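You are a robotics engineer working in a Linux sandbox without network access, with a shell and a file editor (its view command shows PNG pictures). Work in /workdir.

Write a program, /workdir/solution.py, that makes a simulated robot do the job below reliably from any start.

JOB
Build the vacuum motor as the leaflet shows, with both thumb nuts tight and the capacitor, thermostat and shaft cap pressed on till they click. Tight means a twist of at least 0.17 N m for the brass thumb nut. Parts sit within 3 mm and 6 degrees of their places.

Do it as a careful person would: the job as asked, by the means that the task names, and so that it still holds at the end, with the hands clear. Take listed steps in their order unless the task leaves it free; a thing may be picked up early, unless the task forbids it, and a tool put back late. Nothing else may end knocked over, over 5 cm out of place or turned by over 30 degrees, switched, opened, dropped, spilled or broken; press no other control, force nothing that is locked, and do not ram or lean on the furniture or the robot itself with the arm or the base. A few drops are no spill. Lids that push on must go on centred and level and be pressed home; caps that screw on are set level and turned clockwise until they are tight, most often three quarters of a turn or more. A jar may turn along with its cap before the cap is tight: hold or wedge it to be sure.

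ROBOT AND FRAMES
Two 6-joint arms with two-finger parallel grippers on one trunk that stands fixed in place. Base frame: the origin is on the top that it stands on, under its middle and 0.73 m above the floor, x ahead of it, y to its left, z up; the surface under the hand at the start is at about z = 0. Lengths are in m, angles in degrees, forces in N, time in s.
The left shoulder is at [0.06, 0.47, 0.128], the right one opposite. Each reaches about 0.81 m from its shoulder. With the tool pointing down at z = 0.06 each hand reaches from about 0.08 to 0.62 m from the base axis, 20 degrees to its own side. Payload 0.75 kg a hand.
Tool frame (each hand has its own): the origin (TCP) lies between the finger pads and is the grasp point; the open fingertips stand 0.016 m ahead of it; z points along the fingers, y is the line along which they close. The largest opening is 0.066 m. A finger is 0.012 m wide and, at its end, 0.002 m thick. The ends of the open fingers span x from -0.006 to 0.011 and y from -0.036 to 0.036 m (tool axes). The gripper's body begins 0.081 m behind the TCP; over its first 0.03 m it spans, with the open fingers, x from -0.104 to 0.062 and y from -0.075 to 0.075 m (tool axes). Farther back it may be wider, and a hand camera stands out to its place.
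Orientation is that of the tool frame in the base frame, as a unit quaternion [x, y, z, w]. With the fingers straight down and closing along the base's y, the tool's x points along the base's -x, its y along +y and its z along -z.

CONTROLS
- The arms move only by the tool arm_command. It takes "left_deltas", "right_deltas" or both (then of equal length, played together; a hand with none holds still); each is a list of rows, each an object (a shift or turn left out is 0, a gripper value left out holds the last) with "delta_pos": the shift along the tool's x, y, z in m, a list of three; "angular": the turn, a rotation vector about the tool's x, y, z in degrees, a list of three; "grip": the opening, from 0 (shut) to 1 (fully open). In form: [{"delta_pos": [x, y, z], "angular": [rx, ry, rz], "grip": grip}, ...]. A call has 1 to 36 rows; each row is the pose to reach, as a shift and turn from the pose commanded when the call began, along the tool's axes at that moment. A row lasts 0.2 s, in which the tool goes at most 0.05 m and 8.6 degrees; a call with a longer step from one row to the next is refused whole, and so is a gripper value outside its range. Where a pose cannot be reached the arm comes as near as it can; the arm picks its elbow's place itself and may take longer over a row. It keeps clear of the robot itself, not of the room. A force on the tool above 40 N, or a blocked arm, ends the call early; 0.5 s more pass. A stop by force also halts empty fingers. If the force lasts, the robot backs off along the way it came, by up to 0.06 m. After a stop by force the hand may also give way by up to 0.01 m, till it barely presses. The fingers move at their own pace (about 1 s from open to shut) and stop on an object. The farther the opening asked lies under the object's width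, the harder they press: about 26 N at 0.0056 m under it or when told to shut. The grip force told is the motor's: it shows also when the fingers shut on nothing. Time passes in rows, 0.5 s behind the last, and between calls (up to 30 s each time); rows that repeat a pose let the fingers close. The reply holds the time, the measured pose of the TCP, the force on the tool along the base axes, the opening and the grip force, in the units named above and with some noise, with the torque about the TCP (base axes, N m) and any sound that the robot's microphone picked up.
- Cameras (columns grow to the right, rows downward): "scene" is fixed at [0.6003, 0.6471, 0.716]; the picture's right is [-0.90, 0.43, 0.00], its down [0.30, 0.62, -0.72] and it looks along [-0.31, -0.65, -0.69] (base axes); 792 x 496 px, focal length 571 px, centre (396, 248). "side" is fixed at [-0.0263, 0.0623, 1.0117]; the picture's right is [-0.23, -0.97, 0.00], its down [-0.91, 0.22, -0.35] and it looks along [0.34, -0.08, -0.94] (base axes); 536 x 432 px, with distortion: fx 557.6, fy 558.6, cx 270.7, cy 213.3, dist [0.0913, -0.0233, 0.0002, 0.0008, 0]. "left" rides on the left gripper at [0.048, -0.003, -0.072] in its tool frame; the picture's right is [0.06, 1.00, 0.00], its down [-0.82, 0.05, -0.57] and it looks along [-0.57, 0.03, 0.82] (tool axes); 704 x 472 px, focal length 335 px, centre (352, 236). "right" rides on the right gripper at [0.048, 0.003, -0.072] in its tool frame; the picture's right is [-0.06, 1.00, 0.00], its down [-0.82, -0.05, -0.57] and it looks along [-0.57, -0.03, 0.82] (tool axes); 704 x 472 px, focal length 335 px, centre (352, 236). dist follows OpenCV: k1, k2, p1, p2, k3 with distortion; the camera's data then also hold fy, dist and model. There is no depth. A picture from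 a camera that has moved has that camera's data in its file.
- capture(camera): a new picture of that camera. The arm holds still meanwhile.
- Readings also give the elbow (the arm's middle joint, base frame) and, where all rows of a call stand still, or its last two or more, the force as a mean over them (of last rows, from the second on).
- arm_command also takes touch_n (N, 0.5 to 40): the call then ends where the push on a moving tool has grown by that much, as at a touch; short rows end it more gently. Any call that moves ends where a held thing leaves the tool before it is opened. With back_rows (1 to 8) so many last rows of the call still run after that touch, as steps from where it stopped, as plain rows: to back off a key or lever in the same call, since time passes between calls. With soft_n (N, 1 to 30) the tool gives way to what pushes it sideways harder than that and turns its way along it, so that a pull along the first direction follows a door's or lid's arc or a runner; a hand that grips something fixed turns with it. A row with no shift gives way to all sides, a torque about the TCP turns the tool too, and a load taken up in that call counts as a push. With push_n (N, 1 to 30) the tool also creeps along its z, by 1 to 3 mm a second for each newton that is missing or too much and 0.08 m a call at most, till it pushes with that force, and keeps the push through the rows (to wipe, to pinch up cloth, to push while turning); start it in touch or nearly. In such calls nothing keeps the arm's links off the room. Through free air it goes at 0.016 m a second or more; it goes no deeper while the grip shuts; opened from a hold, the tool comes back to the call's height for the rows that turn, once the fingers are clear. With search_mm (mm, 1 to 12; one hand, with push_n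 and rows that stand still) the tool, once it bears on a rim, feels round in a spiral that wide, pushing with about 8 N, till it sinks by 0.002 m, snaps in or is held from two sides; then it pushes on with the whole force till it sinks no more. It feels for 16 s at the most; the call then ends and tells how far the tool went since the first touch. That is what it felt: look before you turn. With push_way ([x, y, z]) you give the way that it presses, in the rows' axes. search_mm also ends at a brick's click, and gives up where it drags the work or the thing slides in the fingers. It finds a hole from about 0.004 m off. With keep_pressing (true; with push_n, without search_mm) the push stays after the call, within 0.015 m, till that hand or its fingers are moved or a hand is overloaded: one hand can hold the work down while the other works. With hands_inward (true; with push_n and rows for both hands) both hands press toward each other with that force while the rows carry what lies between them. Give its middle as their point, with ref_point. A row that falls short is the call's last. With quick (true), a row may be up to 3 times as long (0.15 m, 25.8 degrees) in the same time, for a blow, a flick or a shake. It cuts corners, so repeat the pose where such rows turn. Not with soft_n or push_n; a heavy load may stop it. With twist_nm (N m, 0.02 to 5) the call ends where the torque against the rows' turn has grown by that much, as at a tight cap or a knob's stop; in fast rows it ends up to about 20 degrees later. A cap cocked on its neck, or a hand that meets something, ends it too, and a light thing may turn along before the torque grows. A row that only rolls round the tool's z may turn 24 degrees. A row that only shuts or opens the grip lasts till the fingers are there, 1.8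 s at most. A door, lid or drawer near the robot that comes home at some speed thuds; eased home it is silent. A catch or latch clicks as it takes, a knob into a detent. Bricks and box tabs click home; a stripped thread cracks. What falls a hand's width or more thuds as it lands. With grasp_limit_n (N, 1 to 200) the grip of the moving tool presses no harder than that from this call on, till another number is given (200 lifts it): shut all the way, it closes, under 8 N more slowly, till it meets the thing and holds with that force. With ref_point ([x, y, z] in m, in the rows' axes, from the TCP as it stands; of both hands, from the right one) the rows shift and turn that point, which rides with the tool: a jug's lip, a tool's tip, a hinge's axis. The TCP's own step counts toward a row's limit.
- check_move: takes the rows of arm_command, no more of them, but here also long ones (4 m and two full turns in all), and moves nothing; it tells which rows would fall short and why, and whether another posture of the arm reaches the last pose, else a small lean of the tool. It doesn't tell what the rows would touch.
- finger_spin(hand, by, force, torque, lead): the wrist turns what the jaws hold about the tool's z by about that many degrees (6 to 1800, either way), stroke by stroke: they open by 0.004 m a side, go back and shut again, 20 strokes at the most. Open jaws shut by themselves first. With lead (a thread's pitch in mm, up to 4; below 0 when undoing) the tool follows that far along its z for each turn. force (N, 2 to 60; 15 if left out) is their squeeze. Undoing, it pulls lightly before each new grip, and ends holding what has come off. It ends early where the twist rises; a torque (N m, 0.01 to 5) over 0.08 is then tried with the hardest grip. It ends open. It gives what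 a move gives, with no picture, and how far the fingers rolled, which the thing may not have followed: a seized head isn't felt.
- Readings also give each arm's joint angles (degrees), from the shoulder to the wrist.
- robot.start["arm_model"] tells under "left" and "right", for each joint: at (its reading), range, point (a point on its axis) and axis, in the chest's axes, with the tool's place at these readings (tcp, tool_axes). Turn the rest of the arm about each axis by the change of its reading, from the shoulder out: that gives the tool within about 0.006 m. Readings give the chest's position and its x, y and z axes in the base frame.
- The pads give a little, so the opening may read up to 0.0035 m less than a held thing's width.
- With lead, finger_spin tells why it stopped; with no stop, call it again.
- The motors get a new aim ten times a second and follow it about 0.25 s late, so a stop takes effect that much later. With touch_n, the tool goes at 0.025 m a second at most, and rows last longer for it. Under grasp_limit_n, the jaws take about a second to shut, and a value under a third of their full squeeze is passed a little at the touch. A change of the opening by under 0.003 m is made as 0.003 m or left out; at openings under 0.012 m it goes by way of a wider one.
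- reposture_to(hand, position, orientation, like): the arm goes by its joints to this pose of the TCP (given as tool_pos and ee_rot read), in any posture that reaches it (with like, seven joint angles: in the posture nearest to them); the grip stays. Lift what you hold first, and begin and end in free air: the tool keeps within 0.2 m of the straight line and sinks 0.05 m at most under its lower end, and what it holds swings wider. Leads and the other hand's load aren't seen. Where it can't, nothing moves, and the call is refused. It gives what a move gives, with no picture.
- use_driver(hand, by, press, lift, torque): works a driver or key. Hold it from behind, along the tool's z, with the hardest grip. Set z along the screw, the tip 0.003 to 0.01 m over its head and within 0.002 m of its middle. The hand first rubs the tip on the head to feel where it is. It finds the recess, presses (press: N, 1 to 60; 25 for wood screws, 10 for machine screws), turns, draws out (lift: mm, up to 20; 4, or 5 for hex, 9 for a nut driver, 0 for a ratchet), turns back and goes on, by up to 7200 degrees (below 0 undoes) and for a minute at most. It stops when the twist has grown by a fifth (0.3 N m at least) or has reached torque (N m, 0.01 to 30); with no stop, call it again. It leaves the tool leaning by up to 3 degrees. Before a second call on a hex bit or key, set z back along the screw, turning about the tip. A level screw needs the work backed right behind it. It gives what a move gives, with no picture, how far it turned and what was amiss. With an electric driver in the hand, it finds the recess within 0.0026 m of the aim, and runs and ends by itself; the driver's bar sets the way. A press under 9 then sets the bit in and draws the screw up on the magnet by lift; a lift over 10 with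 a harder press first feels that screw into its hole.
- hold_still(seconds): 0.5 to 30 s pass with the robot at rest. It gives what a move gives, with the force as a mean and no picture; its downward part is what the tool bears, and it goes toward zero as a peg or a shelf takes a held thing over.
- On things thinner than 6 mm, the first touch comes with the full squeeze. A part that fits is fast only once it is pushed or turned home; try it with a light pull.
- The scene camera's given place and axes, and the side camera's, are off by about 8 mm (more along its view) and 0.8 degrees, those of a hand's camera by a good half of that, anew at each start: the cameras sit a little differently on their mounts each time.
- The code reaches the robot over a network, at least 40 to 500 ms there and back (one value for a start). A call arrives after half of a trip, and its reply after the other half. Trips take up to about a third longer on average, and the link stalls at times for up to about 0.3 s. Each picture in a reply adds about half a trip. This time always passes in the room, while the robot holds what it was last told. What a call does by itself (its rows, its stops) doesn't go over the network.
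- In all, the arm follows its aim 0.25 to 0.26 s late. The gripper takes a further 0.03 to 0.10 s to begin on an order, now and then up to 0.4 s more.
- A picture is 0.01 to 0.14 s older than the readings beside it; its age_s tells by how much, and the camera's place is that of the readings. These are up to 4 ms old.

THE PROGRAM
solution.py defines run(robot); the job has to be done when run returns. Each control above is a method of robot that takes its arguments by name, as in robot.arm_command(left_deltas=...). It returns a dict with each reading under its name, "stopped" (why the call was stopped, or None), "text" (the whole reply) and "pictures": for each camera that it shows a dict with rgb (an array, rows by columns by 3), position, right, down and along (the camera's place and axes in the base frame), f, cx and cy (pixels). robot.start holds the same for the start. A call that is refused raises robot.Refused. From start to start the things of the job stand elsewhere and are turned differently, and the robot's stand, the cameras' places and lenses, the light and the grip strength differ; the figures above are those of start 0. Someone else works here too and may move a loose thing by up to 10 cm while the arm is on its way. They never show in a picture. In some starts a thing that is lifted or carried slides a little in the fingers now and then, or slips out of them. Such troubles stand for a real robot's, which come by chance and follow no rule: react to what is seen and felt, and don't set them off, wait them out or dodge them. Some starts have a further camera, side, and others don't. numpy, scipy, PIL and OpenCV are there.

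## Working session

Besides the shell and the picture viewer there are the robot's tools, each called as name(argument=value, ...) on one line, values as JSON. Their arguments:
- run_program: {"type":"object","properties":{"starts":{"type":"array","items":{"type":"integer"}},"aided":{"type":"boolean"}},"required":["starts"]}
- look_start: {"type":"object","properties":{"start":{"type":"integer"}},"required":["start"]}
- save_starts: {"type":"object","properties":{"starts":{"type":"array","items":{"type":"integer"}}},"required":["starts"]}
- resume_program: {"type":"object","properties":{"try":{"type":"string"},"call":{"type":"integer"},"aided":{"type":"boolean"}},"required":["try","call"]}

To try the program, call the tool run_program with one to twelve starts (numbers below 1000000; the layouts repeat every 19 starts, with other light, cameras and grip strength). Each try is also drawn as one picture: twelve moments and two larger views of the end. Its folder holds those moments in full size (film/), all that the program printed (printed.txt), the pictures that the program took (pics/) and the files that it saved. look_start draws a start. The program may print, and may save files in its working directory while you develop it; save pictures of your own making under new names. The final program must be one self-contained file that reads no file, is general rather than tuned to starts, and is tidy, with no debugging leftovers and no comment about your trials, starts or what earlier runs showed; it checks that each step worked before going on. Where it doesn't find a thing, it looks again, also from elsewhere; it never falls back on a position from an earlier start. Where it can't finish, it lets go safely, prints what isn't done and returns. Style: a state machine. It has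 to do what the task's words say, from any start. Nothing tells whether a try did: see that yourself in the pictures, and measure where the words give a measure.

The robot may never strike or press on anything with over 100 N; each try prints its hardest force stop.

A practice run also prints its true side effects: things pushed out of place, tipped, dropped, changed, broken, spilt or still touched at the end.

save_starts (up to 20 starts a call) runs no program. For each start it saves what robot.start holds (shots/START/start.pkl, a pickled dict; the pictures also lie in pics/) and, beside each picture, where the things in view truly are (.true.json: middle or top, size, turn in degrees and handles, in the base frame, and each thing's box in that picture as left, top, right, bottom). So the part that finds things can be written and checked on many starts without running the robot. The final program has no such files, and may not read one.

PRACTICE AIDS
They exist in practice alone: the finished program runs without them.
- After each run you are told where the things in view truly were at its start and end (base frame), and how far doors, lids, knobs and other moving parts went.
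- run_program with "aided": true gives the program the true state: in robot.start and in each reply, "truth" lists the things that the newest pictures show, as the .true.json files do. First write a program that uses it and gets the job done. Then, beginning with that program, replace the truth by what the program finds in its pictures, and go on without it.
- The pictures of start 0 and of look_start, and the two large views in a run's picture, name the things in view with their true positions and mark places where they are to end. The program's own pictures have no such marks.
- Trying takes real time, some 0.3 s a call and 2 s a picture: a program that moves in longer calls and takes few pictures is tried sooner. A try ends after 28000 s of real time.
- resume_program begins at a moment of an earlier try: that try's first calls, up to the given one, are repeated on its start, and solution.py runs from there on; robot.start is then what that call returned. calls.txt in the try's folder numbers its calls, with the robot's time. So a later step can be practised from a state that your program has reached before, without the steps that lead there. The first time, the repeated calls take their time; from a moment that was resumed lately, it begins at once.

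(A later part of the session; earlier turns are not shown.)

```bash
cd /workdir && cat src/10_geom.py src/20_shape.py src/30_parts.py src/35_kinds.py
```

```text
import contextlib
import copy
import functools
import itertools
import math
import re

import cv2
import numpy as np
from scipy.optimize import linear_sum_assignment
from scipy.spatial import ConvexHull, cKDTree
from scipy.spatial.transform import Rotation

MM = 0.001
X, Y, Z = np.eye(3)


# ---------------------------------------------------------------- poses

def turn(vector):
    """Rotation matrix of a rotation vector in radians."""
    return cv2.Rodrigues(np.asarray(vector, float))[0]


def turn_vector(rotation):
    return Rotation.from_matrix(rotation).as_rotvec()


def about(axis, degrees):
    """The rotation about a unit axis by one angle or by each of many."""
    x, y, z = axis
    cross, angle = np.array([[0, -z, y], [z, 0, -x], [-y, x, 0]]), np.radians(degrees)[..., None, None]
    return np.eye(3) + np.sin(angle) * cross + (1 - np.cos(angle)) * (cross @ cross)


def pose(rotation=np.eye(3), position=(0, 0, 0)):
    result = np.zeros(np.shape(rotation)[:-2] + (4, 4))
    result[..., :3, :3], result[..., :3, 3], result[..., 3, 3] = rotation, position, 1
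    return result


def shift(x=0.0, y=0.0, z=0.0):
    return pose(position=(x, y, z))


def inverse(frame):
    return np.linalg.inv(frame)


def apply(frame, points):
    return np.asarray(points) @ frame[:3, :3].T + frame[:3, 3]


def unit(vector):
    return vector / (np.linalg.norm(vector, axis=-1, keepdims=True) + 1e-12)


def angle_between(a, b):
    return math.degrees(math.acos(np.clip(unit(a) @ unit(b), -1, 1)))


def swing(a, b):
    """The shortest rotation that takes direction a to direction b."""
    axis = np.cross(a, b)
    if np.linalg.norm(axis) < 1e-9:
        axis = np.cross(a, X if abs(unit(a)[0]) < 0.9 else Y)
    return about(unit(axis), angle_between(a, b))


def nudge(frame, step):
    """The frame shifted by step[:3] and turned about its own origin by step[3:]."""
    return pose(turn(step[3:]) @ frame[:3, :3], frame[:3, 3] + step[:3])


def gap(start, goal):
    """The step that nudges start onto goal."""
    return np.r_[goal[:3, 3] - start[:3, 3], turn_vector(goal[:3, :3] @ start[:3, :3].T)]


def wrap(degrees, period=360):
    return (degrees + period / 2) % period - period / 2


def heading(vector):
    return math.degrees(math.atan2(vector[1], vector[0]))


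# ---------------------------------------------------------------- shapes

class Solid:
    """A convex body along z with round holes through it; it is given in millimetres."""

    def __init__(self, low, high, paint, side=None, radius=None, at=(0, 0), outline=None, holes=(), taper=None):
        self.low, self.high = low * MM, high * MM
        self.paint, self.side = paint, side or paint
        self.holes = np.array(holes, float).reshape(-1, 3) * MM
        self.round = outline is None
        if self.round:
            self.at = np.array(at, float) * MM
            self.radii = np.array([radius, taper or radius]) * MM
        else:
            self.outline = np.array(outline, float) * MM
            along = unit(np.roll(self.outline, -1, 0) - self.outline)
            self.normals = np.c_[along[:, 1], -along[:, 0]]
            self.offsets = (self.normals * self.outline).sum(1)

    def contains(self, points):
        flat = points[:, :2]
        inside = (points[:, 2] > self.low) & (points[:, 2] < self.high)
        if self.round:
            inside &= np.linalg.norm(flat - self.at, axis=1) < np.interp(points[:, 2], (self.low, self.high), self.radii)
        else:
            inside &= (flat @ self.normals.T < self.offsets).all(1)
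        for x, y, radius in self.holes:
            inside &= np.hypot(flat[:, 0] - x, flat[:, 1] - y) > radius
        return inside

    def passage(self, points, rays):
        """How far each unit ray from a point runs through the body."""
        def in_circle(centre, radius):
            offset = points[:, :2] - centre
            a = (rays[:, :2] ** 2).sum(1) + 1e-12
            b = (offset * rays[:, :2]).sum(1)
            root = np.sqrt(np.maximum(b * b - a * ((offset ** 2).sum(1) - radius ** 2), 0))
            return (-b - root) / a, (-b + root) / a

        ends = (np.array([[self.low], [self.high]]) - points[:, 2]) / (rays[:, 2] + 1e-12)
        enter, leave = np.maximum(ends.min(0), 0), ends.max(0)
        if self.round:
            near, far = in_circle(self.at, self.radii.min() - 0.1 * MM)
        else:
            slope = rays[:, :2] @ self.normals.T + 1e-12
            hit = (self.offsets - 0.1 * MM - points[:, :2] @ self.normals.T) / slope
            near, far = np.where(slope < 0, hit, -1).max(1), np.where(slope > 0, hit, 1).min(1)
        enter, leave = np.maximum(enter, near), np.minimum(leave, far)
        length = leave - enter
        for x, y, radius in self.holes:
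            near, far = in_circle((x, y), radius + 0.1 * MM)
            length = length - np.maximum(np.minimum(leave, far) - np.maximum(enter, near), 0)
        return length

    def rim(self, level, step):
        """Points and outward normals round the outside, at a level from 0 (bottom) to 1 (top)."""
        height = self.low + level * (self.high - self.low)
        if self.round:
            return circle(self.at, np.interp(level, (0, 1), self.radii), height, step)
        points, normals = [], []
        for start, end, normal in zip(self.outline, np.roll(self.outline, -1, 0), self.normals):
            for share in spread(np.linalg.norm(end - start), step):
                points.append([*(start + share * (end - start)), height])
                normals.append([*normal, 0])
        return np.array(points), np.array(normals)


def spread(length, step):
    count = max(1, round(length / step))
    return (np.arange(count) + 0.5) / count


def circle(centre, radius, height, step):
    angles = 2 * np.pi * spread(max(2 * np.pi * radius, 14 * step), step)
    normals = np.c_[np.cos(angles), np.sin(angles), 0 * angles]
    return normals * radius + [*centre, height], normals


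def post(x, y, radius, low, high):
    levels = np.arange(low, high + 1e-6, 0.012)
    return np.vstack([circle((x, y), radius, level, 0.012)[0] for level in levels])


def disc(diameter, low, high, paint, side=None, bore=0, at=(0, 0), top=None):
    holes = [(*at, bore / 2)] if bore else []
    return Solid(low, high, paint, side, radius=diameter / 2, at=at, holes=holes, taper=top and top / 2)


def block(xs, ys, low, high, paint, side=None, holes=()):
    outline = [(xs[0], ys[0]), (xs[1], ys[0]), (xs[1], ys[1]), (xs[0], ys[1])]
    return Solid(low, high, paint, side, outline=outline, holes=holes)


def plate(corners, low, high, paint, side=None, holes=()):
    """A plate that is the same in all four quadrants; corners lists those of the first."""
    half = list(corners) + [(-x, y) for x, y in reversed(corners) if x]
    return Solid(low, high, paint, side, outline=half + [(-x, -y) for x, y in half], holes=holes)


class Shape:
    """Solids joined into one thing, with samples of its edges and of its painted faces."""

    def __init__(self, *solids, step=1.5):
        self.solids, self.step = solids, step * MM
        self.edges, self.tangents = self._sample_edges()
        self.faces, self.normals, self.paints = self._sample_faces()
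        self.shuffle = np.random.default_rng(0).permutation(len(self.faces))
        self.pieces = [np.vstack([solid.rim(level, self.step)[0] for level in (0, 1)]) for solid in solids]
        rims = np.vstack(self.pieces)
        skin = np.vstack([rims, self.faces])
        self.cloud = skin[np.unique(np.round(skin / (2 * self.step)), axis=0, return_index=True)[1]]
        self.box = np.array([rims.min(0), rims.max(0)])
        self.centre = self.box.mean(0)
        self.radius = np.linalg.norm(rims - self.centre, axis=1).max()

    def contains(self, points, solids=None):
        inside = np.zeros(len(points), bool)
        for solid in self.solids if solids is None else solids:
            inside |= solid.contains(points)
        return inside

    def hides(self, points, eye):
        rays = unit(eye - points)
        hidden = np.zeros(len(points), bool)
        for solid in self.solids:
            hidden |= solid.passage(points, rays) > 0.4 * MM
        return hidden

    def _sample_edges(self):
        points, tangents = [], []
        for solid in self.solids:
            alike = [other for other in self.solids if other is not solid and other.paint == solid.paint]
            for level, up in ((0, -Z), (1, Z)):
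                rims = [solid.rim(level, self.step)]
                for x, y, radius in solid.holes:
                    rim, normals = circle((x, y), radius, solid.high if level else solid.low, self.step)
                    rims.append((rim, -normals))
                for rim, normals in rims:
                    beside = self.contains(rim + 0.3 * MM * (normals - up), alike)
                    beyond = self.contains(rim + 0.3 * MM * (up - normals), alike)
                    across = self.contains(rim + 0.3 * MM * (up + normals), alike)
                    crease = ~beside & ~beyond | (beside ^ beyond) & across
                    points.append(rim[crease])
                    tangents.append(np.cross(Z, normals[crease]))
            if not solid.round:
                heights = solid.low + spread(solid.high - solid.low, self.step) * (solid.high - solid.low)
                line = np.array([[*corner, height] for corner in solid.outline for height in heights])
                points.append(line)
                tangents.append(np.tile(Z, (len(line), 1)))
        return np.vstack(points), np.vstack(tangents)

    def _sample_faces(self):
        points, normals, paints = [], [], []
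        step = 1.3 * self.step
        for solid in self.solids:
            for level in spread(solid.high - solid.low, step):
                rim, outward = solid.rim(level, step)
                points.append(rim), normals.append(outward), paints.extend([solid.side] * len(rim))
            for level, up in ((0, -Z), (1, Z)):
                rim = solid.rim(level, step)[0]
                low, size = rim.min(0), np.ptp(rim, axis=0)
                grid = low + size * [[u, v, 0] for u in spread(size[0], step) for v in spread(size[1], step)]
                for aside in (X, -X, Y, -Y):
                    grid = grid[solid.contains(grid - 0.05 * MM * up + 0.5 * MM * aside)]
                points.append(grid), normals.append(np.tile(up, (len(grid), 1))), paints.extend([solid.paint] * len(grid))
                for x, y, radius in solid.holes[solid.holes[:, 2] < 0.006]:
                    line = (2 * spread(2 * radius, step) - 1) * radius
                    mouth = np.array([[x + u, y + v, low[2]] for u in line for v in line if math.hypot(u, v) < 0.8 * radius])
                    if not self.contains([x + radius + MM, y, low[2]] + 0.3 * MM * up[None])[0]:
                        points.append(mouth), normals.append(np.tile(up, (len(mouth), 1))), paints.extend(["hole"] * len(mouth))
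        points, normals = np.vstack(points), np.vstack(normals)
        bare = ~self.contains(points + 0.3 * MM * normals)
        return points[bare], normals[bare], np.array(paints)[bare]

    def outline(self, eye):
        """All edge samples as seen from the eye, those where round sides turn away included."""
        points, tangents = [self.edges], [self.tangents]
        for solid in self.solids:
            if solid.round and np.linalg.norm(eye[:2] - solid.at) > 1.05 * solid.radii.max():
                toward = eye[:2] - solid.at
                aside = math.acos(solid.radii.mean() / np.linalg.norm(toward))
                for sign in (-1, 1):
                    angle = math.atan2(toward[1], toward[0]) + sign * aside
                    ends = [[*(solid.at + radius * np.array([math.cos(angle), math.sin(angle)])), height]
                            for radius, height in zip(solid.radii, (solid.low, solid.high))]
                    along = np.subtract(ends[1], ends[0])
                    line = ends[0] + spread(solid.high - solid.low, self.step)[:, None] * along
                    points.append(line)
                    tangents.append(np.tile(unit(along), (len(line), 1)))
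        return np.vstack(points), np.vstack(tangents)


class Wire:
    """Straight edges, given in millimetres, that hide nothing."""

    centre, radius = np.zeros(3), 0.0

    def __init__(self, *lines, step=1.0):
        lines = np.array(lines, float) * MM
        self.edges = np.vstack([a + spread(np.linalg.norm(b - a), step * MM)[:, None] * (b - a) for a, b in lines])
        self.tangents = np.vstack([np.tile(unit(b - a), (len(spread(np.linalg.norm(b - a), step * MM)), 1))
                                   for a, b in lines])

    def outline(self, eye):
        return self.edges, self.tangents




class Hull:
    """The convex body round some points."""

    def __init__(self, points):
        self.points, self.planes = points, np.unique(ConvexHull(points).equations.round(6), axis=0)
        self.centre = points.mean(0)
        self.radius = np.linalg.norm(points - self.centre, axis=1).max() + MM
        grid = np.mgrid[tuple(slice(low, high, 0.009) for low, high in zip(points.min(0), points.max(0)))].reshape(3, -1)
        self.cloud = np.vstack([points, grid.T[abs(self.distances(grid) + 0.004) < 0.006]])

    def distances(self, columns):
        return (self.planes[:, :3] @ columns + self.planes[:, 3:]).max(0)

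    def hides(self, points, eye):
        slope = self.planes[:, :3] @ (eye - points).T + 1e-12
        hit = (0.7 * MM - self.planes[:, :3] @ points.T - self.planes[:, 3:]) / slope
        return np.where(slope < 0, hit, 0).max(0) < np.where(slope > 0, hit, 1).min(0)
# ---------------------------------------------------------------- the parts, measured in millimetres

STUD, PIN, DECK = 38, 42.5, 44
STUD_HOLES = [(-STUD, 0, 3.4), (STUD, 0, 3.4)]


def frame_of_blocks(x, y, width, depth, wall, low, high, paint):
    left, right, near, far = x - width / 2, x + width / 2, y - depth / 2, y + depth / 2
    return [block(xs, ys, low, high, paint) for xs, ys in (
        ((left, right), (near, near + wall)), ((left, right), (far - wall, far)),
        ((left, left + wall), (near, far)), ((right - wall, right), (near, far)))]


def windings(low, high):
    pieces = []
    for middle in (90, 270):
        angles = np.radians(middle + np.linspace(-55, 55, 5))
        for a, b in zip(angles, angles[1:]):
            corners = [(r * math.cos(t), r * math.sin(t)) for r, t in ((20.8, a), (27.8, a), (27.8, b), (20.8, b))]
            pieces.append(Solid(low, high, "copper", outline=corners))
    return pieces


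def span(sign, a, b):
    return sorted((sign * a, sign * b))


SIDES = (-1, 1)
HOUSING = Shape(
    disc(127.7, 37.6, DECK, "grey", "steel", bore=9.6), disc(132.2, 10, 37.6, "steel"),
    disc(35.7, DECK, DECK + 4.6, "grey", bore=26.7),
    disc(22.7, DECK, DECK + 5.5, "black", bore=16.5, at=(27, -41.8)),
    *frame_of_blocks(-26, -40.9, 26.3, 19.4, 2.7, DECK, DECK + 5.7, "black"), step=2)
DRUM, SOCKETS = Shape(*HOUSING.solids[:3], step=2), Shape(*HOUSING.solids[3:])
RODS = [Shape(disc(5.1, DECK, 143.6, "steel", at=(s * STUD, 0)), disc(6, 143.6, 158, "steel", at=(s * STUD, 0))) for s in SIDES]
THERMOSTAT = Shape(disc(15.6, 0, 17, "black"), disc(15.6, 17, 22, "steel"), step=1)
CAPACITOR = Shape(block((-10, 10), (-6.25, 6.25), 0, 24, "yellow"), step=1)
BEARING = Shape(disc(26, 0, 11.8, "steel", bore=21), disc(21, 0.1, 11.7, "red", bore=15),
                disc(15, 0, 11.8, "steel", bore=9.6), step=1)
SPACER = Shape(disc(16, 0, 32, "steel", bore=6.5), step=1)
COIL = Shape(plate([(46, 11), (24.7, 27.7)], 7, 29, "iron", holes=STUD_HOLES + [(0, 0, 19.5)]),
             *windings(0, 7), *windings(29, 36))
ARMATURE = Shape(
    disc(9, 0, 22, "steel"), disc(13, 22, 29, "steel"), disc(25, 29, 39, "copper", top=31), disc(35.6, 39, 67, "iron"),
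    disc(32.5, 67, 80.6, "copper", top=26), disc(22.3, 80.6, 105.7, "copper"), disc(9, 105.7, 160, "steel"))
PLATE = Shape(
    plate([(47, 9), (14, 24.1)], 17, 22, "brown", holes=STUD_HOLES + [(0, 0, 12.75)]),
    *[block((-12.1, 12.1), span(s, 20, 52), 17, 22, "brown") for s in SIDES],
    *[block(span(t, 8.5, 11.7), span(s, 16.2, 46), 22, 26.2, "brown") for s in SIDES for t in SIDES],
    *[disc(3.8, 22, 33, "brass", at=(0, s * PIN)) for s in SIDES],
    *[disc(16, 0, 17, "brown", at=(s * STUD, 0), bore=6.8) for s in SIDES])
BRUSH = Shape(disc(16, 0, 17.8, "black", bore=5.5), block((-8, 8), (-24.5, -6), 0, 18, "brass"),
              block((-3.2, 3.2), (-29, -24.5), 3, 14, "black"), step=1)
NYLON = Shape(disc(16, 0, 18.6, "white", bore=6.4), step=1)
BRACKET = Shape(
    plate([(49, 10.1), (15, 26.7)], 0, 5.7, "grey", holes=STUD_HOLES + [(0, 0, 7.6)]),
    disc(35.8, 5.7, 10.4, "grey", bore=26.5), *[block((-12, 12), span(s, 21.9, 26.7), 5.7, 13.6, "grey") for s in SIDES])
NUT = Shape(disc(22, 10, 22, "brass", bore=5.8), disc(14.4, 0, 10, "brass", bore=5.8), step=1)
BLADE = np.array([(9.4, -1), (24.5, -1), (24.5, 1), (9.4, 1)])
FAN = Shape(disc(50, 0, 2.5, "white", bore=9.7), disc(19.2, 2.5, 24, "white", bore=9.7),
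            *[Solid(2.5, 13.5, "white", outline=BLADE @ about(Z, angle)[:2, :2]) for angle in range(0, 360, 45)])
CAP = Shape(disc(17.2, 0, 10, "red", bore=9.6), disc(17.2, 10, 12.3, "red"), disc(17.2, 12.3, 14.6, "red", top=13.5), step=1)
STAND = Shape(disc(44, 0, 27, "wood", bore=10.2))


class Kind:
    """A sort of part.

    It looks the same after a turn by period about its z (0: by any angle) and, if it flips, upside down.
    It can rest with any of ups pointing up. keys are the paints that give it away.
    Each grip is the y and z of a place to pinch, the heading along which the fingers close, and the width there.
    """

    def __init__(self, name, count, shape, keys, ups, grips, period=0, flips=False):
        self.name, self.count, self.shape, self.keys = name, count, shape, keys
        self.ups, self.grips, self.period, self.flips = ups, grips, period, flips
        self.over = shift(*shape.centre) @ pose(about(Y, 180)) @ shift(*-shape.centre)

    def postures(self, step):
        """For each way in which it can rest on a level top, rotations that cover its headings."""
        for up in self.ups:
            full = (self.period or step) if abs(up[2]) > 0.99 else 180 if self.flips and self.period < 360 else 360
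            yield [about(Z, yaw) @ swing(up, Z) for yaw in np.arange(0, full, step)]

    @functools.lru_cache(maxsize=None)
    def twins(self, step=10):
        """The poses, in its own frame, in which it looks as it did."""
        turns = [pose(about(Z, angle)) for angle in np.arange(0, 360, self.period or step)]
        return np.array(turns + [twin @ self.over for twin in turns if self.flips])

    def nearest_twin(self, frame, other):
        """Of the poses that look like the frame, the one that is turned least from the other."""
        twins = frame @ self.twins()
        twin = twins[np.argmax((twins[:, :3, :3] * other[:3, :3]).sum((1, 2)))]
        return twin if self.period else pose(swing(other[:3, 2], twin[:3, 2]) @ other[:3, :3], twin[:3, 3])

    def difference(self, a, b):
        """By how many degrees two of its poses differ visibly."""
        return math.degrees(np.linalg.norm(gap(self.nearest_twin(a, b), b)[3:]))


class Thing:
    """A loose part; slant tells by how many degrees it is propped up on the mat's edge, mark how sure its top is."""

    def __init__(self, kind, frame, slant=0):
        self.kind, self.frame, self.slant, self.mark = kind, frame, slant, 0.0

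    @property
    def centre(self):
        return apply(self.frame, self.kind.shape.centre)


KINDS = {kind.name: kind for kind in (
    Kind("thermostat", 1, THERMOSTAT, ("black", "steel"), (Z, -Z, X), [(0, 18, 90, 15.6)]),
    Kind("capacitor", 1, CAPACITOR, ("yellow",), (Z, X, Y), [(0, 19, 90, 12.5), (0, 19, 0, 20)], 180),
    Kind("bearing", 2, BEARING, ("red", "steel"), (Z, X), [(0, 9, 90, 26)], 0, True),
    Kind("steel spacer", 2, SPACER, ("steel",), (Z, X), [(0, 23, 90, 16)], 0, True),
    Kind("field coil", 1, COIL, ("copper",), (Z, Y), [(0, 22, 90, 55.4)], 180, True),
    Kind("armature", 1, ARMATURE, ("copper",), (X,), [(0, 91, 90, 22.3), (0, 55, 90, 35.6)]),
    Kind("brush plate", 1, PLATE, ("brown",), (Z, -Z), [(33, 23, 0, 24.2), (33, 23, 180, 24.2)], 180),
    Kind("brush", 2, BRUSH, ("brass",), (Z, X), [(-9, 12, 0, 16), (-9, 12, 180, 16)], 360, True),
    Kind("nylon spacer", 2, NYLON, ("white",), (Z, X), [(0, 12, 90, 16)], 0, True),
    Kind("end bracket", 1, BRACKET, ("grey",), (Z, -Z), [(0, 9, 90, 53.4)], 180),
    Kind("thumb nut", 2, NUT, ("brass",), (Z, -Z, X), [(0, 17, 90, 22)]),
    Kind("fan", 1, FAN, ("white",), (Z, -Z), [(0, 20.5, 90, 19.2)], 45),
    Kind("shaft cap", 1, CAP, ("red",), (Z, -Z, X), [(0, 8.5, 90, 17.2)]),
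    Kind("stand", 1, STAND, ("wood",), (Z,), []))}
```

```bash
cd /workdir && cat src/40_see.py src/50_arm.py
```

```text
# ---------------------------------------------------------------- pictures

class Picture:
    """A hand camera's picture. Poses that its methods take and give are in the camera's frame."""

    def __init__(self, data, arm=None):
        self.data, self.arm, self.joints, self.width, self.known = data, arm, None, None, (None, None)
        self.rgb = np.asarray(data["rgb"])[..., :3]
        self.focal, self.middle = data["f"], np.array([data["cx"], data["cy"]]) - 0.5
        axes = Rotation.from_matrix(np.c_[data["right"], data["down"], data["along"]]).as_matrix()
        self.read = pose(axes, data["position"])
        self.tone = np.log(cv2.GaussianBlur(self.rgb.astype(np.float32), (0, 0), 0.7) + 25)
        self.free = np.ones(self.rgb.shape[:2], np.uint8)
        across = cv2.Sobel(self.tone, -1, 1, 0, scale=1 / 8)
        down = cv2.Sobel(self.tone, -1, 0, 1, scale=1 / 8)
        self.slopes = np.dstack([(across * across).mean(2), (across * down).mean(2), (down * down).mean(2)])

    @property
    def camera(self):
        """Where the camera stood, by all that is known of the arm by now."""
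        key = self.arm.errors.tobytes(), self.arm.mount.tobytes()
        if self.known[0] != key:
            self.known = key, self.arm.tool_at(self.joints) @ self.arm.mount
        return self.known[1]

    def project(self, points):
        return points[..., :2] / np.maximum(points[..., 2:], 0.005) * self.focal + self.middle

    def rays(self, pixels):
        flat = (np.asarray(pixels, float) - self.middle) / self.focal
        return np.concatenate([flat, np.ones_like(flat[..., :1])], -1)

    @staticmethod
    def sample(layer, pixels, smooth=cv2.INTER_LINEAR):
        flat = pixels.reshape(-1, 2).astype(np.float32)
        padded = np.vstack([flat, np.zeros((-len(flat) % 512 + 512, 2), np.float32)])
        values = cv2.remap(layer, padded.reshape(-1, 512, 2), None, smooth, borderMode=cv2.BORDER_CONSTANT)
        return values.reshape(-1, *layer.shape[2:])[:len(flat)].reshape(*pixels.shape[:-1], *layer.shape[2:])

    def in_view(self, pixels):
        size = np.array(self.free.shape[::-1])
        inside = ((pixels > 3) & (pixels < size - 4)).all(-1)
        return inside & (self.sample(self.free, pixels, cv2.INTER_NEAREST) > 0)

    def across(self, points, tangents):
        """Unit normals, in the picture, of edges through the points."""
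        along = unit(self.project(points + 0.1 * MM * tangents) - self.project(points))
        return np.stack([-along[..., 1], along[..., 0]], -1)

    def contrast(self, pixels, normals):
        """From 0 to 1: how clear an edge with that normal is at each pixel."""
        xx, xy, yy = np.moveaxis(self.sample(self.slopes, pixels), -1, 0)
        u, v = normals[..., 0], normals[..., 1]
        square = xx * u * u + 2 * xy * u * v + yy * v * v
        return np.maximum(2 * square - xx - yy, 0) / (xx + yy + CLEAR_EDGE ** 2)


CLEAR_EDGE = 0.035


def hidden(points, bodies):
    """Which points (camera frame) lie behind one of the bodies, given as (shape, pose)."""
    covered = np.zeros(len(points), bool)
    for shape, frame in bodies:
        centre, rays = apply(frame, shape.centre), unit(points)
        near = ~covered & (np.linalg.norm(np.cross(rays, centre), axis=1) < shape.radius)
        if near.any():
            back = inverse(frame)
            covered[near] = shape.hides(apply(back, points[near]), back[:3, 3])
    return covered


def visible_edges(picture, members, frame, screens=(), limit=700):
    """The edge samples in sight of rigidly joined (shape, place) members, in their common frame."""
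    points, tangents = [], []
    for shape, place in members:
        edge, along = shape.outline(inverse(frame @ place)[:3, 3])
        points.append(apply(place, edge)), tangents.append(along @ place[:3, :3].T)
    points, tangents = np.vstack(points), np.vstack(tangents)
    seen = apply(frame, points)
    keep = (seen[:, 2] > 0.02) & (np.linalg.norm(np.cross(tangents @ frame[:3, :3].T, unit(seen)), axis=1) > 0.3)
    keep[keep] = ~hidden(seen[keep], [(shape, frame @ place) for shape, place in members] + list(screens))
    index = np.flatnonzero(keep)
    index = index[np.linspace(0, len(index) - 1, min(limit, len(index))).astype(int)]
    return points[index], tangents[index]


def edge_scores(picture, points, tangents, frames):
    """For each pose, the mean contrast along the edges and the share of them that is in view."""
    frames = np.asarray(frames)
    seen = points @ frames[:, :3, :3].transpose(0, 2, 1) + frames[:, None, :3, 3]
    pixels = picture.project(seen)
    normals = picture.across(seen, tangents @ frames[:, :3, :3].transpose(0, 2, 1))
    shown = picture.in_view(pixels)
    return (picture.contrast(pixels, normals) * shown).sum(1) / (shown.sum(1) + 10), shown.sum(1) / max(len(points), 1)


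def best_slide(picture, points, tangents, frame, reach, step=1.5):
    """The shift in pixels, up to reach, that lays the edges best on those of the picture."""
    seen = apply(frame, points)
    pixels, normals = picture.project(seen), picture.across(seen, tangents @ frame[:3, :3].T)
    line = np.arange(-(reach // step), reach // step + 1) * step
    slides = np.stack(np.meshgrid(line, line), -1).reshape(-1, 2)
    every = max(1, len(pixels) * len(slides) // 400000)
    moved = pixels[::every] + slides[:, None]
    shown = picture.in_view(moved)
    scores = (picture.contrast(moved, normals[::every]) * shown).sum(1) / (shown.sum(1) + 0.15 * shown.shape[1] + 5)
    return slides[np.argmax(scores * (1 - 0.1 * (slides ** 2).sum(1) / reach ** 2))]


def edge_pulls(picture, points, tangents, frame, reach):
    """For each edge sample: the way in pixels to the nearest clear edge, its weight, and its rate with a nudge."""
    seen = apply(frame, points)
    pixels, normals = picture.project(seen), picture.across(seen, tangents @ frame[:3, :3].T)
    offsets = np.arange(-2 * reach - 2, 2 * reach + 3) / 2
    along = normals[:, ::-1] * [-1, 1]
    lines = pixels[:, None] + offsets[None, :, None] * normals[:, None]
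    profile = sum(picture.sample(picture.tone, lines + k * along[:, None]) for k in (-1.2, 0, 1.2)) / 3
    slope = np.sqrt(((profile[:, 2:] - profile[:, :-2]) ** 2).mean(2))
    before, here, after = slope[:, :-2], slope[:, 1:-1], slope[:, 2:]
    offsets = offsets[2:-2]
    clear = here ** 2 / (here ** 2 + CLEAR_EDGE ** 2) * ((here >= before) & (here > after))
    rows, best = np.arange(len(points)), np.argmax(clear * np.exp(-0.7 * (offsets / reach) ** 2), 1)
    fine = 0.25 * (before - after)[rows, best] / np.minimum((before - 2 * here + after)[rows, best], -1e-6)
    pull = offsets[best] + np.clip(fine, -0.5, 0.5)
    weight = clear[rows, best] * picture.in_view(pixels) * picture.in_view(pixels + pull[:, None] * normals)
    depth = seen[:, 2:]
    rate = np.c_[normals, -(normals * seen[:, :2]).sum(1, keepdims=True) / depth] * picture.focal / depth
    return pull, weight, np.c_[rate, np.cross(seen - frame[:3, 3], rate)]


def certainty(shifts, turns, axes=np.eye(3)):
    """The information matrix of a nudge known to so many millimetres and degrees along the axes."""
    spreads = np.r_[np.broadcast_to(shifts, 3) * MM, np.radians(np.broadcast_to(turns, 3))]
    both = np.kron(np.eye(2), axes)
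    return both @ np.diag(spreads ** -2.0) @ both.T


class Fit:
    """A pose found in a picture: score tells how well the edges agree, shown how much of them is in view."""

    def __init__(self, frame, information, score, shown):
        self.frame, self.information, self.score, self.shown = frame, information, score, shown


def settle(picture, points, tangents, frame, expected, prior, reaches):
    for reach in reaches:
        pull, weight, rate = edge_pulls(picture, points, tangents, frame, reach)
        offset, step = gap(frame, expected), np.zeros(6)
        for _ in range(3):
            trust = weight / (1 + ((pull - rate @ step) / (0.35 * reach)) ** 2) ** 2 / max(2.0, len(points) / 120)
            information = rate.T @ (rate * trust[:, None]) + prior
            step = np.linalg.solve(information, rate.T @ (trust * pull) + prior @ offset)
        frame = nudge(frame, step)
    score, shown = edge_scores(picture, points, tangents, [frame])
    return Fit(frame, information, score[0], shown[0])


def fit(picture, members, expected, prior, screens=(), slide=0, start=None, tries=0, reaches=(4, 3, 2)):
    """Lays the members' edges on those of the picture, held near the expected pose by the prior.

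    slide is how many pixels off the start may be; tries is the number of jolts out of a false rest.
    """
    def merit(found):
        offset = gap(found.frame, expected)
        return found.score - 0.002 * offset @ prior @ offset

    frame = expected if start is None else start
    points, tangents = visible_edges(picture, members, frame, screens, 360)
    if len(points) >= 12 and slide:
        spot = picture.project(apply(frame, points).mean(0))
        moved = picture.rays(spot + best_slide(picture, points, tangents, frame, slide))
        frame = pose(swing(picture.rays(spot), moved)) @ frame
        points, tangents = visible_edges(picture, members, frame, screens, 360)
    if len(points) < 12:
        return Fit(frame, prior, 0.0, 0.0)
    best = settle(picture, points, tangents, frame, expected, prior, reaches)
    chance = np.random.default_rng(0)
    for attempt in range(tries):
        middle = apply(best.frame, np.median(points, 0))
        aside = np.eye(3) - np.outer(unit(middle), unit(middle))
        pinned = np.c_[aside, np.cross(middle - best.frame[:3, 3], aside).T] / (0.7 * MM)
        leeway = np.linalg.inv(prior + pinned.T @ pinned)
        jolt = np.linalg.cholesky(leeway) @ chance.normal(size=6) * (1.0, 0.5, 0.25)[attempt % 3]
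        best = max(best, settle(picture, points, tangents, nudge(best.frame, jolt), expected, prior, reaches), key=merit)
    points, tangents = visible_edges(picture, members, best.frame, screens)
    if len(points) < 12:
        return Fit(frame, prior, 0.0, 0.0)
    return settle(picture, points, tangents, best.frame, expected, prior, (2, 1.5))




def fit_and_learn(picture, members, predict, doubt, noise, **options):
    """One step of a Kalman filter: predict gives the members' pose for a change of the unknowns.

    Returns the fit, the change that it speaks for, and the doubt that is left.
    """
    expected = predict(np.zeros(len(doubt)))
    rate = np.array([gap(expected, predict(change)) for change in 1e-4 * np.eye(len(doubt))]).T / 1e-4
    unsure = rate @ doubt @ rate.T + noise(expected)
    found = fit(picture, members, expected, np.linalg.inv(unsure), **options)
    gain = doubt @ rate.T @ np.linalg.inv(unsure)
    return found, gain @ gap(expected, found.frame), doubt - gain @ (unsure - np.linalg.inv(found.information)) @ gain.T


def variance(shifts, turns, axes=np.eye(3), pivot=np.zeros(3)):
    """The covariance of a nudge whose turns are about a pivot."""
    lever = np.eye(6)
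    lever[:3, 3:] = np.cross(-pivot, np.eye(3))
    return lever @ np.linalg.inv(certainty(shifts, turns, axes)) @ lever.T
# ---------------------------------------------------------------- the hand's shape, in its tool frame

OPENING = 0.066
TIP = np.array([2.5, 0, 17]) * MM
FINGER_SECTIONS = [(17.6, -2.5, 7.5, 0, 2), (-25, -17.5, 21, 4, 22), (-47, -27, 33, 6, 27), (-75, -17, 26, 8, 27)]


def corners(xs, ys, zs):
    return np.array([(x, y, z) for x in xs for y in ys for z in zs], float) * MM


FINGER = [Hull(np.vstack([corners((x0, x1), (y0, y1), [z]) for z, x0, x1, y0, y1 in FINGER_SECTIONS[i:i + 2]])) for i in range(3)]
WHOLE_FINGER = Hull(np.vstack([piece.points for piece in FINGER]))
BODY = [Hull(points) for points in (
    corners((-17, 26), (-77, 77), (-103, -73)), corners((25, 64), (-10, 10), (-92, -71)),
    corners((-36, 28), (-28, 28), (-150, -80)), corners((-36, 36), (-36, 36), (-265, -150)),
    np.vstack([corners([x], (-27, 27), [z]) for x, z in
               ((-98, -101), (-114, -130), (-70, -148), (-52, -116), (-30, -115), (-30, -140))]))]


def fingers_at(opening):
    """The pieces of both fingers, each with its place in the tool frame."""
    return [(piece, np.diag([1, side, 1, 1]) @ shift(y=opening / 2)) for piece in FINGER for side in SIDES]


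def hand_at(tool, opening):
    return [(piece, tool @ place) for piece, place in fingers_at(opening)] + [(piece, tool) for piece in BODY]


@functools.lru_cache(maxsize=64)
def hand_corners(opening):
    return np.vstack([apply(place, piece.points) for piece, place in fingers_at(opening)]), np.vstack([piece.points for piece in BODY])


def hand_distances(points, tool, opening):
    """How far the nearest of the points lie from the fingers and from the body of a hand at that pose."""
    x, y, z = local = tool[:3, :3].T @ (points - tool[:3, 3]).T
    low, high = (z < 0.04) & (abs(x) < 0.05) & (abs(y) < opening / 2 + 0.045), (z < -0.04) & (abs(y) < 0.11) & (x < 0.1)
    fingers = WHOLE_FINGER.distances(np.array([x[low], abs(y[low]) - opening / 2, z[low]])).min(initial=0.04)
    local = local[:, high]
    return np.array([fingers, min(piece.distances(local).min(initial=0.04) for piece in BODY)])


def finger_edges(opening):
    lines = []
    for side in SIDES:
        def at(x, y, z):
            return x, side * (opening / MM / 2 + y), z
        lines += [(at(-2.3, -0.3, 16), at(7.4, -0.3, 16)), (at(-2.3, -0.3, 16), at(-19.8, 4.6, -32.5)),
                  (at(7.4, 1.7, 16), at(14, 15.8, -16.5))]
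    return Wire(*lines)


def tool_axes(lean, towards, roll=0):
    """The fingers point down, leant towards a heading; with no roll the camera is under the hand."""
    return about(Z, towards) @ about(Y, 180 - lean) @ about(Z, roll)


# ---------------------------------------------------------------- the arms

class Trouble(Exception):
    """A step went wrong in a way that a new look may mend."""


class Slip(Trouble):
    """The fingers lost their hold."""


class Arm:
    """One arm. Joint angles are in degrees as the motors read them; tool poses are true ones."""

    LOWEST = np.array([-165, -95, 25, -150, 14, -168.0])
    HIGHEST = np.array([165, 66, 168, 150, 121, 168.0])
    SAG = np.array([0, -0.85, -0.5, 0, 0.1, 0])
    FRICTION = np.array([0.19, 0.62, 0.48, 0.14, 0.24, 0.22])
    STIFFNESS = np.array([63, 250, 280, 43, 75, 9.0])
    ERROR_SPREAD = np.r_[0.9, 0.8, 0.9, 2.2, 1.6, 2.1, [0.45] * 6, 1.3, 0.7, 1.0, [0.3] * 3]
    MIDDLE = np.array([0, 0, 80, 0, 85, 0])

    def __init__(self, robot, name):
        self.robot, self.name = robot, name
        model = robot.start["arm_model"][name]
        points = np.array(model["point"])
        upper = points[3] - points[1]
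        self.shoulder = np.round(points[1] + robot.start["chest position"], 3)
        self.side = np.sign(self.shoulder[1])
        self.lengths = np.linalg.norm([upper, points[5] - points[3], model["tcp"] - points[5]], axis=1)
        self.bend = model["at"][3] - angle_between(upper, points[5] - points[3])
        self.errors, self.sounds = np.zeros(len(self.ERROR_SPREAD)), []
        self.read(robot.start)
        self.lose_aim()
        self.mount = self.nominal_mount = None

    def forward(self, joints):
        waist, shoulder, elbow, twist, pitch, roll = np.moveaxis(joints, -1, 0)
        base = about(Z, waist)
        fore = base @ about(Y, shoulder + elbow)
        axes = fore @ about(Z, twist) @ about(Y, pitch) @ about(Z, roll)
        links = np.stack([(base @ about(Y, shoulder + self.bend))[..., 2], fore[..., 2], axes[..., 2]], -1)
        return pose(axes, self.shoulder + links @ self.lengths)

    def backward(self, frames):
        """Joint angles for one pose or many; a pose beyond reach gives an elbow below its limit."""
        upper, fore, hand = self.lengths
        wrist = frames[..., :3, 3] - hand * frames[..., :3, 2] - self.shoulder
        reach = np.linalg.norm(wrist, axis=-1)
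        waist, slant = np.arctan2(wrist[..., 1], wrist[..., 0]), np.arccos(wrist[..., 2] / reach)
        back = np.arccos(np.clip((upper ** 2 + reach ** 2 - fore ** 2) / (2 * upper * reach), -1, 1))
        ahead = np.arccos(np.clip((fore ** 2 + reach ** 2 - upper ** 2) / (2 * fore * reach), -1, 1))
        arm = about(Z, np.degrees(waist)) @ about(Y, np.degrees(slant + ahead))
        rest = np.swapaxes(arm, -1, -2) @ frames[..., :3, :3]
        angles = [waist, slant - back, back + ahead, np.arctan2(rest[..., 1, 2], rest[..., 0, 2]),
                  np.arccos(np.clip(rest[..., 2, 2], -1, 1)), np.arctan2(rest[..., 2, 1], -rest[..., 2, 0])]
        return np.degrees(np.stack(angles, -1)) + [0, -self.bend, self.bend, 0, 0, 0]

    def spare(self, joints):
        """How many degrees the joints stay inside their limits."""
        return np.minimum(joints - self.LOWEST, self.HIGHEST - joints).min(-1)

    def tool_at(self, joints, errors=None):
        """The true pose: the joints' readings are off in zero and in scale, and the hand sits a little askew."""
        errors = self.errors if errors is None else errors
        true = joints + errors[:6] + errors[6:12] * np.radians(joints - self.MIDDLE)
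        return self.forward(true) @ pose(turn(np.radians(errors[15:])), errors[12:15] * MM)

    def wrist_at(self, tool):
        """The frame whose z is the axis of the wrist's roll, for a tool pose."""
        return tool @ inverse(pose(turn(np.radians(self.errors[15:])), self.errors[12:15] * MM))

    def joints_for(self, tool, rounds=3):
        joints = self.backward(tool)
        for _ in range(rounds):
            joints = self.backward(tool @ inverse(self.tool_at(joints)) @ self.forward(joints))
        return joints

    def reaches(self, tool, margin=0.0):
        return self.spare(self.joints_for(tool)) > margin

    @property
    def tool(self):
        return self.tool_at(self.joints)

    def cloud(self, tool=None):
        """Points on the hand and the forearm."""
        tool = self.tool if tool is None else tool
        waist, shoulder = self.joints_for(tool)[:2]
        elbow = self.shoulder + self.lengths[0] * (about(Z, waist) @ about(Y, shoulder + self.bend))[:, 2]
        wrist = tool[:3, 3] - self.lengths[2] * tool[:3, 2]
        forearm = apply(pose(swing(Z, elbow - wrist), wrist), post(0, 0, 0.04, 0, self.lengths[1]))
        return np.vstack([apply(place, piece.cloud) for piece, place in hand_at(tool, self.width)] + [forearm])

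    def read(self, reply):
        axes = Rotation.from_quat(reply[f"{self.name}_ee_rot"]).as_matrix()
        self.joints = self.backward(pose(axes, reply[f"{self.name}_tool_pos"]))
        self.width = reply[f"{self.name}_width"]
        self.reply = reply
        self.sounds += re.findall("snap|click|pop", "".join(re.findall("heard:.*", reply["text"])))

    @property
    def clicked(self):
        return self.sounds[-1:] in (["snap"], ["click"])

    def jump(self, tool):
        """Goes through free air to a pose in such a way that the commanded pose is known afterwards."""
        aim = self.joints_for(tool) + self.SAG
        frame = self.forward(aim)
        self.read(self.robot.reposture_to(hand=self.name, position=frame[:3, 3].tolist(), like=np.insert(aim, 2, 0).tolist(),
                                          orientation=Rotation.from_matrix(frame[:3, :3]).as_quat().tolist()))
        self.aim, self.sag = aim, self.SAG.copy()

    def lose_aim(self):
        """After a stop the commanded pose is not known: it is taken to lie where the joints rest."""
        self.sag = self.SAG.copy()
        self.aim = self.joints + self.sag

    def send(self, aims, grips=None):
        """Plays joint aims as rows, with one opening or one for each."""
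        grips = np.broadcast_to(grips, len(aims))
        for first in range(0, len(aims), 36):
            back = inverse(self.forward(self.aim))
            rows = []
            for aim, grip in zip(aims[first:first + 36], grips[first:]):
                step = back @ self.forward(aim)
                rows.append({"delta_pos": step[:3, 3].tolist(), "angular": np.degrees(turn_vector(step[:3, :3])).tolist()})
                if grip is not None:
                    rows[-1]["grip"] = float(np.clip(grip / OPENING, 0, 1))
            self.read(self.robot.arm_command(**{f"{self.name}_deltas": rows}))
            self.aim = aim
            if self.reply["stopped"] or "out of reach" in self.reply["text"]:
                self.lose_aim()
                raise Slip("the part slipped") if "left the tool" in self.reply["text"] else Trouble("the arm was stopped")

    def rows_between(self, start, end, pace):
        samples = [self.forward(start + share * (end - start)) for share in np.linspace(0, 1, 9)]
        steps = np.array([gap(a, b) for a, b in zip(samples, samples[1:])])
        shifts, turns = (8 * np.linalg.norm(part, axis=1).max() for part in (steps[:, :3], steps[:, 3:]))
        count = math.ceil(max(shifts / pace, math.degrees(turns) / 7.8, abs(end - start).max() / 14, 1))
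        return [start + (end - start) * (row + 1) / count for row in range(count)]

    def follow(self, path, pace=0.04, grip=None, free=True):
        """Goes through joint readings, aiming past each by what sag and friction will hold back."""
        aims, aim, at = [], self.aim, self.joints
        for joints in path:
            way = np.clip((joints - at) / 0.1, -1, 1)
            lead = self.sag + way * self.FRICTION
            if abs(at + lead - aim).max() > 0.3:
                aims += self.rows_between(aim, at + lead, 0.04)
                aim = at + lead
            aims += self.rows_between(aim, joints + lead, pace)
            aim, at = joints + lead, joints
        self.send(aims + [aim], grip)
        if free:
            self.sag = self.sag + 0.8 * (path[-1] - self.joints)

    def line(self, goal):
        """Joint readings along the straight way to a pose."""
        start = self.tool
        step = gap(start, goal)
        count = math.ceil(max(np.linalg.norm(step[:3]) / 0.015, np.linalg.norm(step[3:]) / 0.1, 1))
        path = [self.joints_for(nudge(start, step * (k + 1) / count)) for k in range(count)]
        if min(self.spare(joints) for joints in path) < -6 or abs(np.diff([self.joints] + path, axis=0)).max() > 40:
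            raise Trouble("the way is out of reach")
        return path

    def glide(self, goal, **options):
        self.follow(self.line(goal), **options)

    def shove(self, goal):
        """Moves the aim on by as much as a pose lies from the present one."""
        aim = self.aim + self.joints_for(goal) - self.joints
        self.send(self.rows_between(self.aim, aim, 0.003) + [aim])

    def press(self, goal, force, rows=4):
        """Aims at a pose, and beyond it by as much as makes the joints push straight down with a force."""
        joints = self.joints_for(goal)
        rates = np.array([gap(self.forward(joints), self.forward(joints + 0.01 * each))[2] for each in np.eye(6)]) / math.radians(0.01)
        aim = joints + self.sag - np.degrees(force * rates / self.STIFFNESS)
        self.send(self.rows_between(self.aim, aim, 0.004) + [aim] * rows)

    def relax(self):
        """Stops pressing."""
        self.send(self.rows_between(self.aim, self.joints + self.sag, 0.02))

    def grip(self, opening):
        self.send([self.aim], opening)

    def rolled(self, aim, roll):
        """Rows that roll the wrist alone from an aim to an angle."""
        return list(np.linspace(aim, np.r_[aim[:5], roll], math.ceil(abs(roll - aim[5]) / 22) + 1)[1:])

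    def stroke(self, start, end, wide, tight):
        """Lets go, rolls back, grips again and rolls on."""
        back = [self.aim] + self.rolled(self.aim, start)
        on = back[-1:] + self.rolled(back[-1], end)
        self.send(back + on + on[-1:] * 2, [wide] * len(back) + [tight] * (len(on) + 2))

    @property
    def twist(self):
        """The torque against a clockwise turn, with the wrist's own friction in it."""
        return -self.tool[:3, 2] @ self.reply[f"{self.name}_moment"]

    def look(self):
        picture = Picture(self.robot.capture(camera=self.name)["pictures"][self.name], self)
        if self.mount is None:
            self.mount = self.nominal_mount = inverse(self.forward(self.joints)) @ picture.read
        picture.joints = self.joints = self.backward(picture.read @ inverse(self.nominal_mount))
        picture.width = self.width
        return self.mask_fingers(picture)

    def mask_fingers(self, picture):
        picture.free[:] = 1
        for piece, place in fingers_at(picture.width):
            pixels = picture.project(apply(inverse(self.mount) @ place, piece.points))
            cv2.fillConvexPoly(picture.free, cv2.convexHull(np.round(pixels).astype(np.int32)), 0)
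        picture.free = cv2.erode(picture.free, np.ones((5, 5), np.uint8))
        return picture

    def find_fingers(self, pictures):
        """Finds how the camera sits on the hand from the fingers, which stay sharp in a blend of pictures."""
        blend = Picture({**pictures[0].data, "rgb": np.mean([picture.rgb for picture in pictures], 0)})
        fingers, expected = [(finger_edges(pictures[0].width), np.eye(4))], inverse(self.nominal_mount)
        found = max((fit(blend, fingers, expected, certainty((5, 5, 10), 0.4), slide=45, start=shift(z=depth * MM) @ expected)
                     for depth in range(-21, 25, 3)), key=lambda found: found.score)
        self.mount = inverse(found.frame)
        for picture in pictures:
            self.mask_fingers(picture)
        return found.score
```

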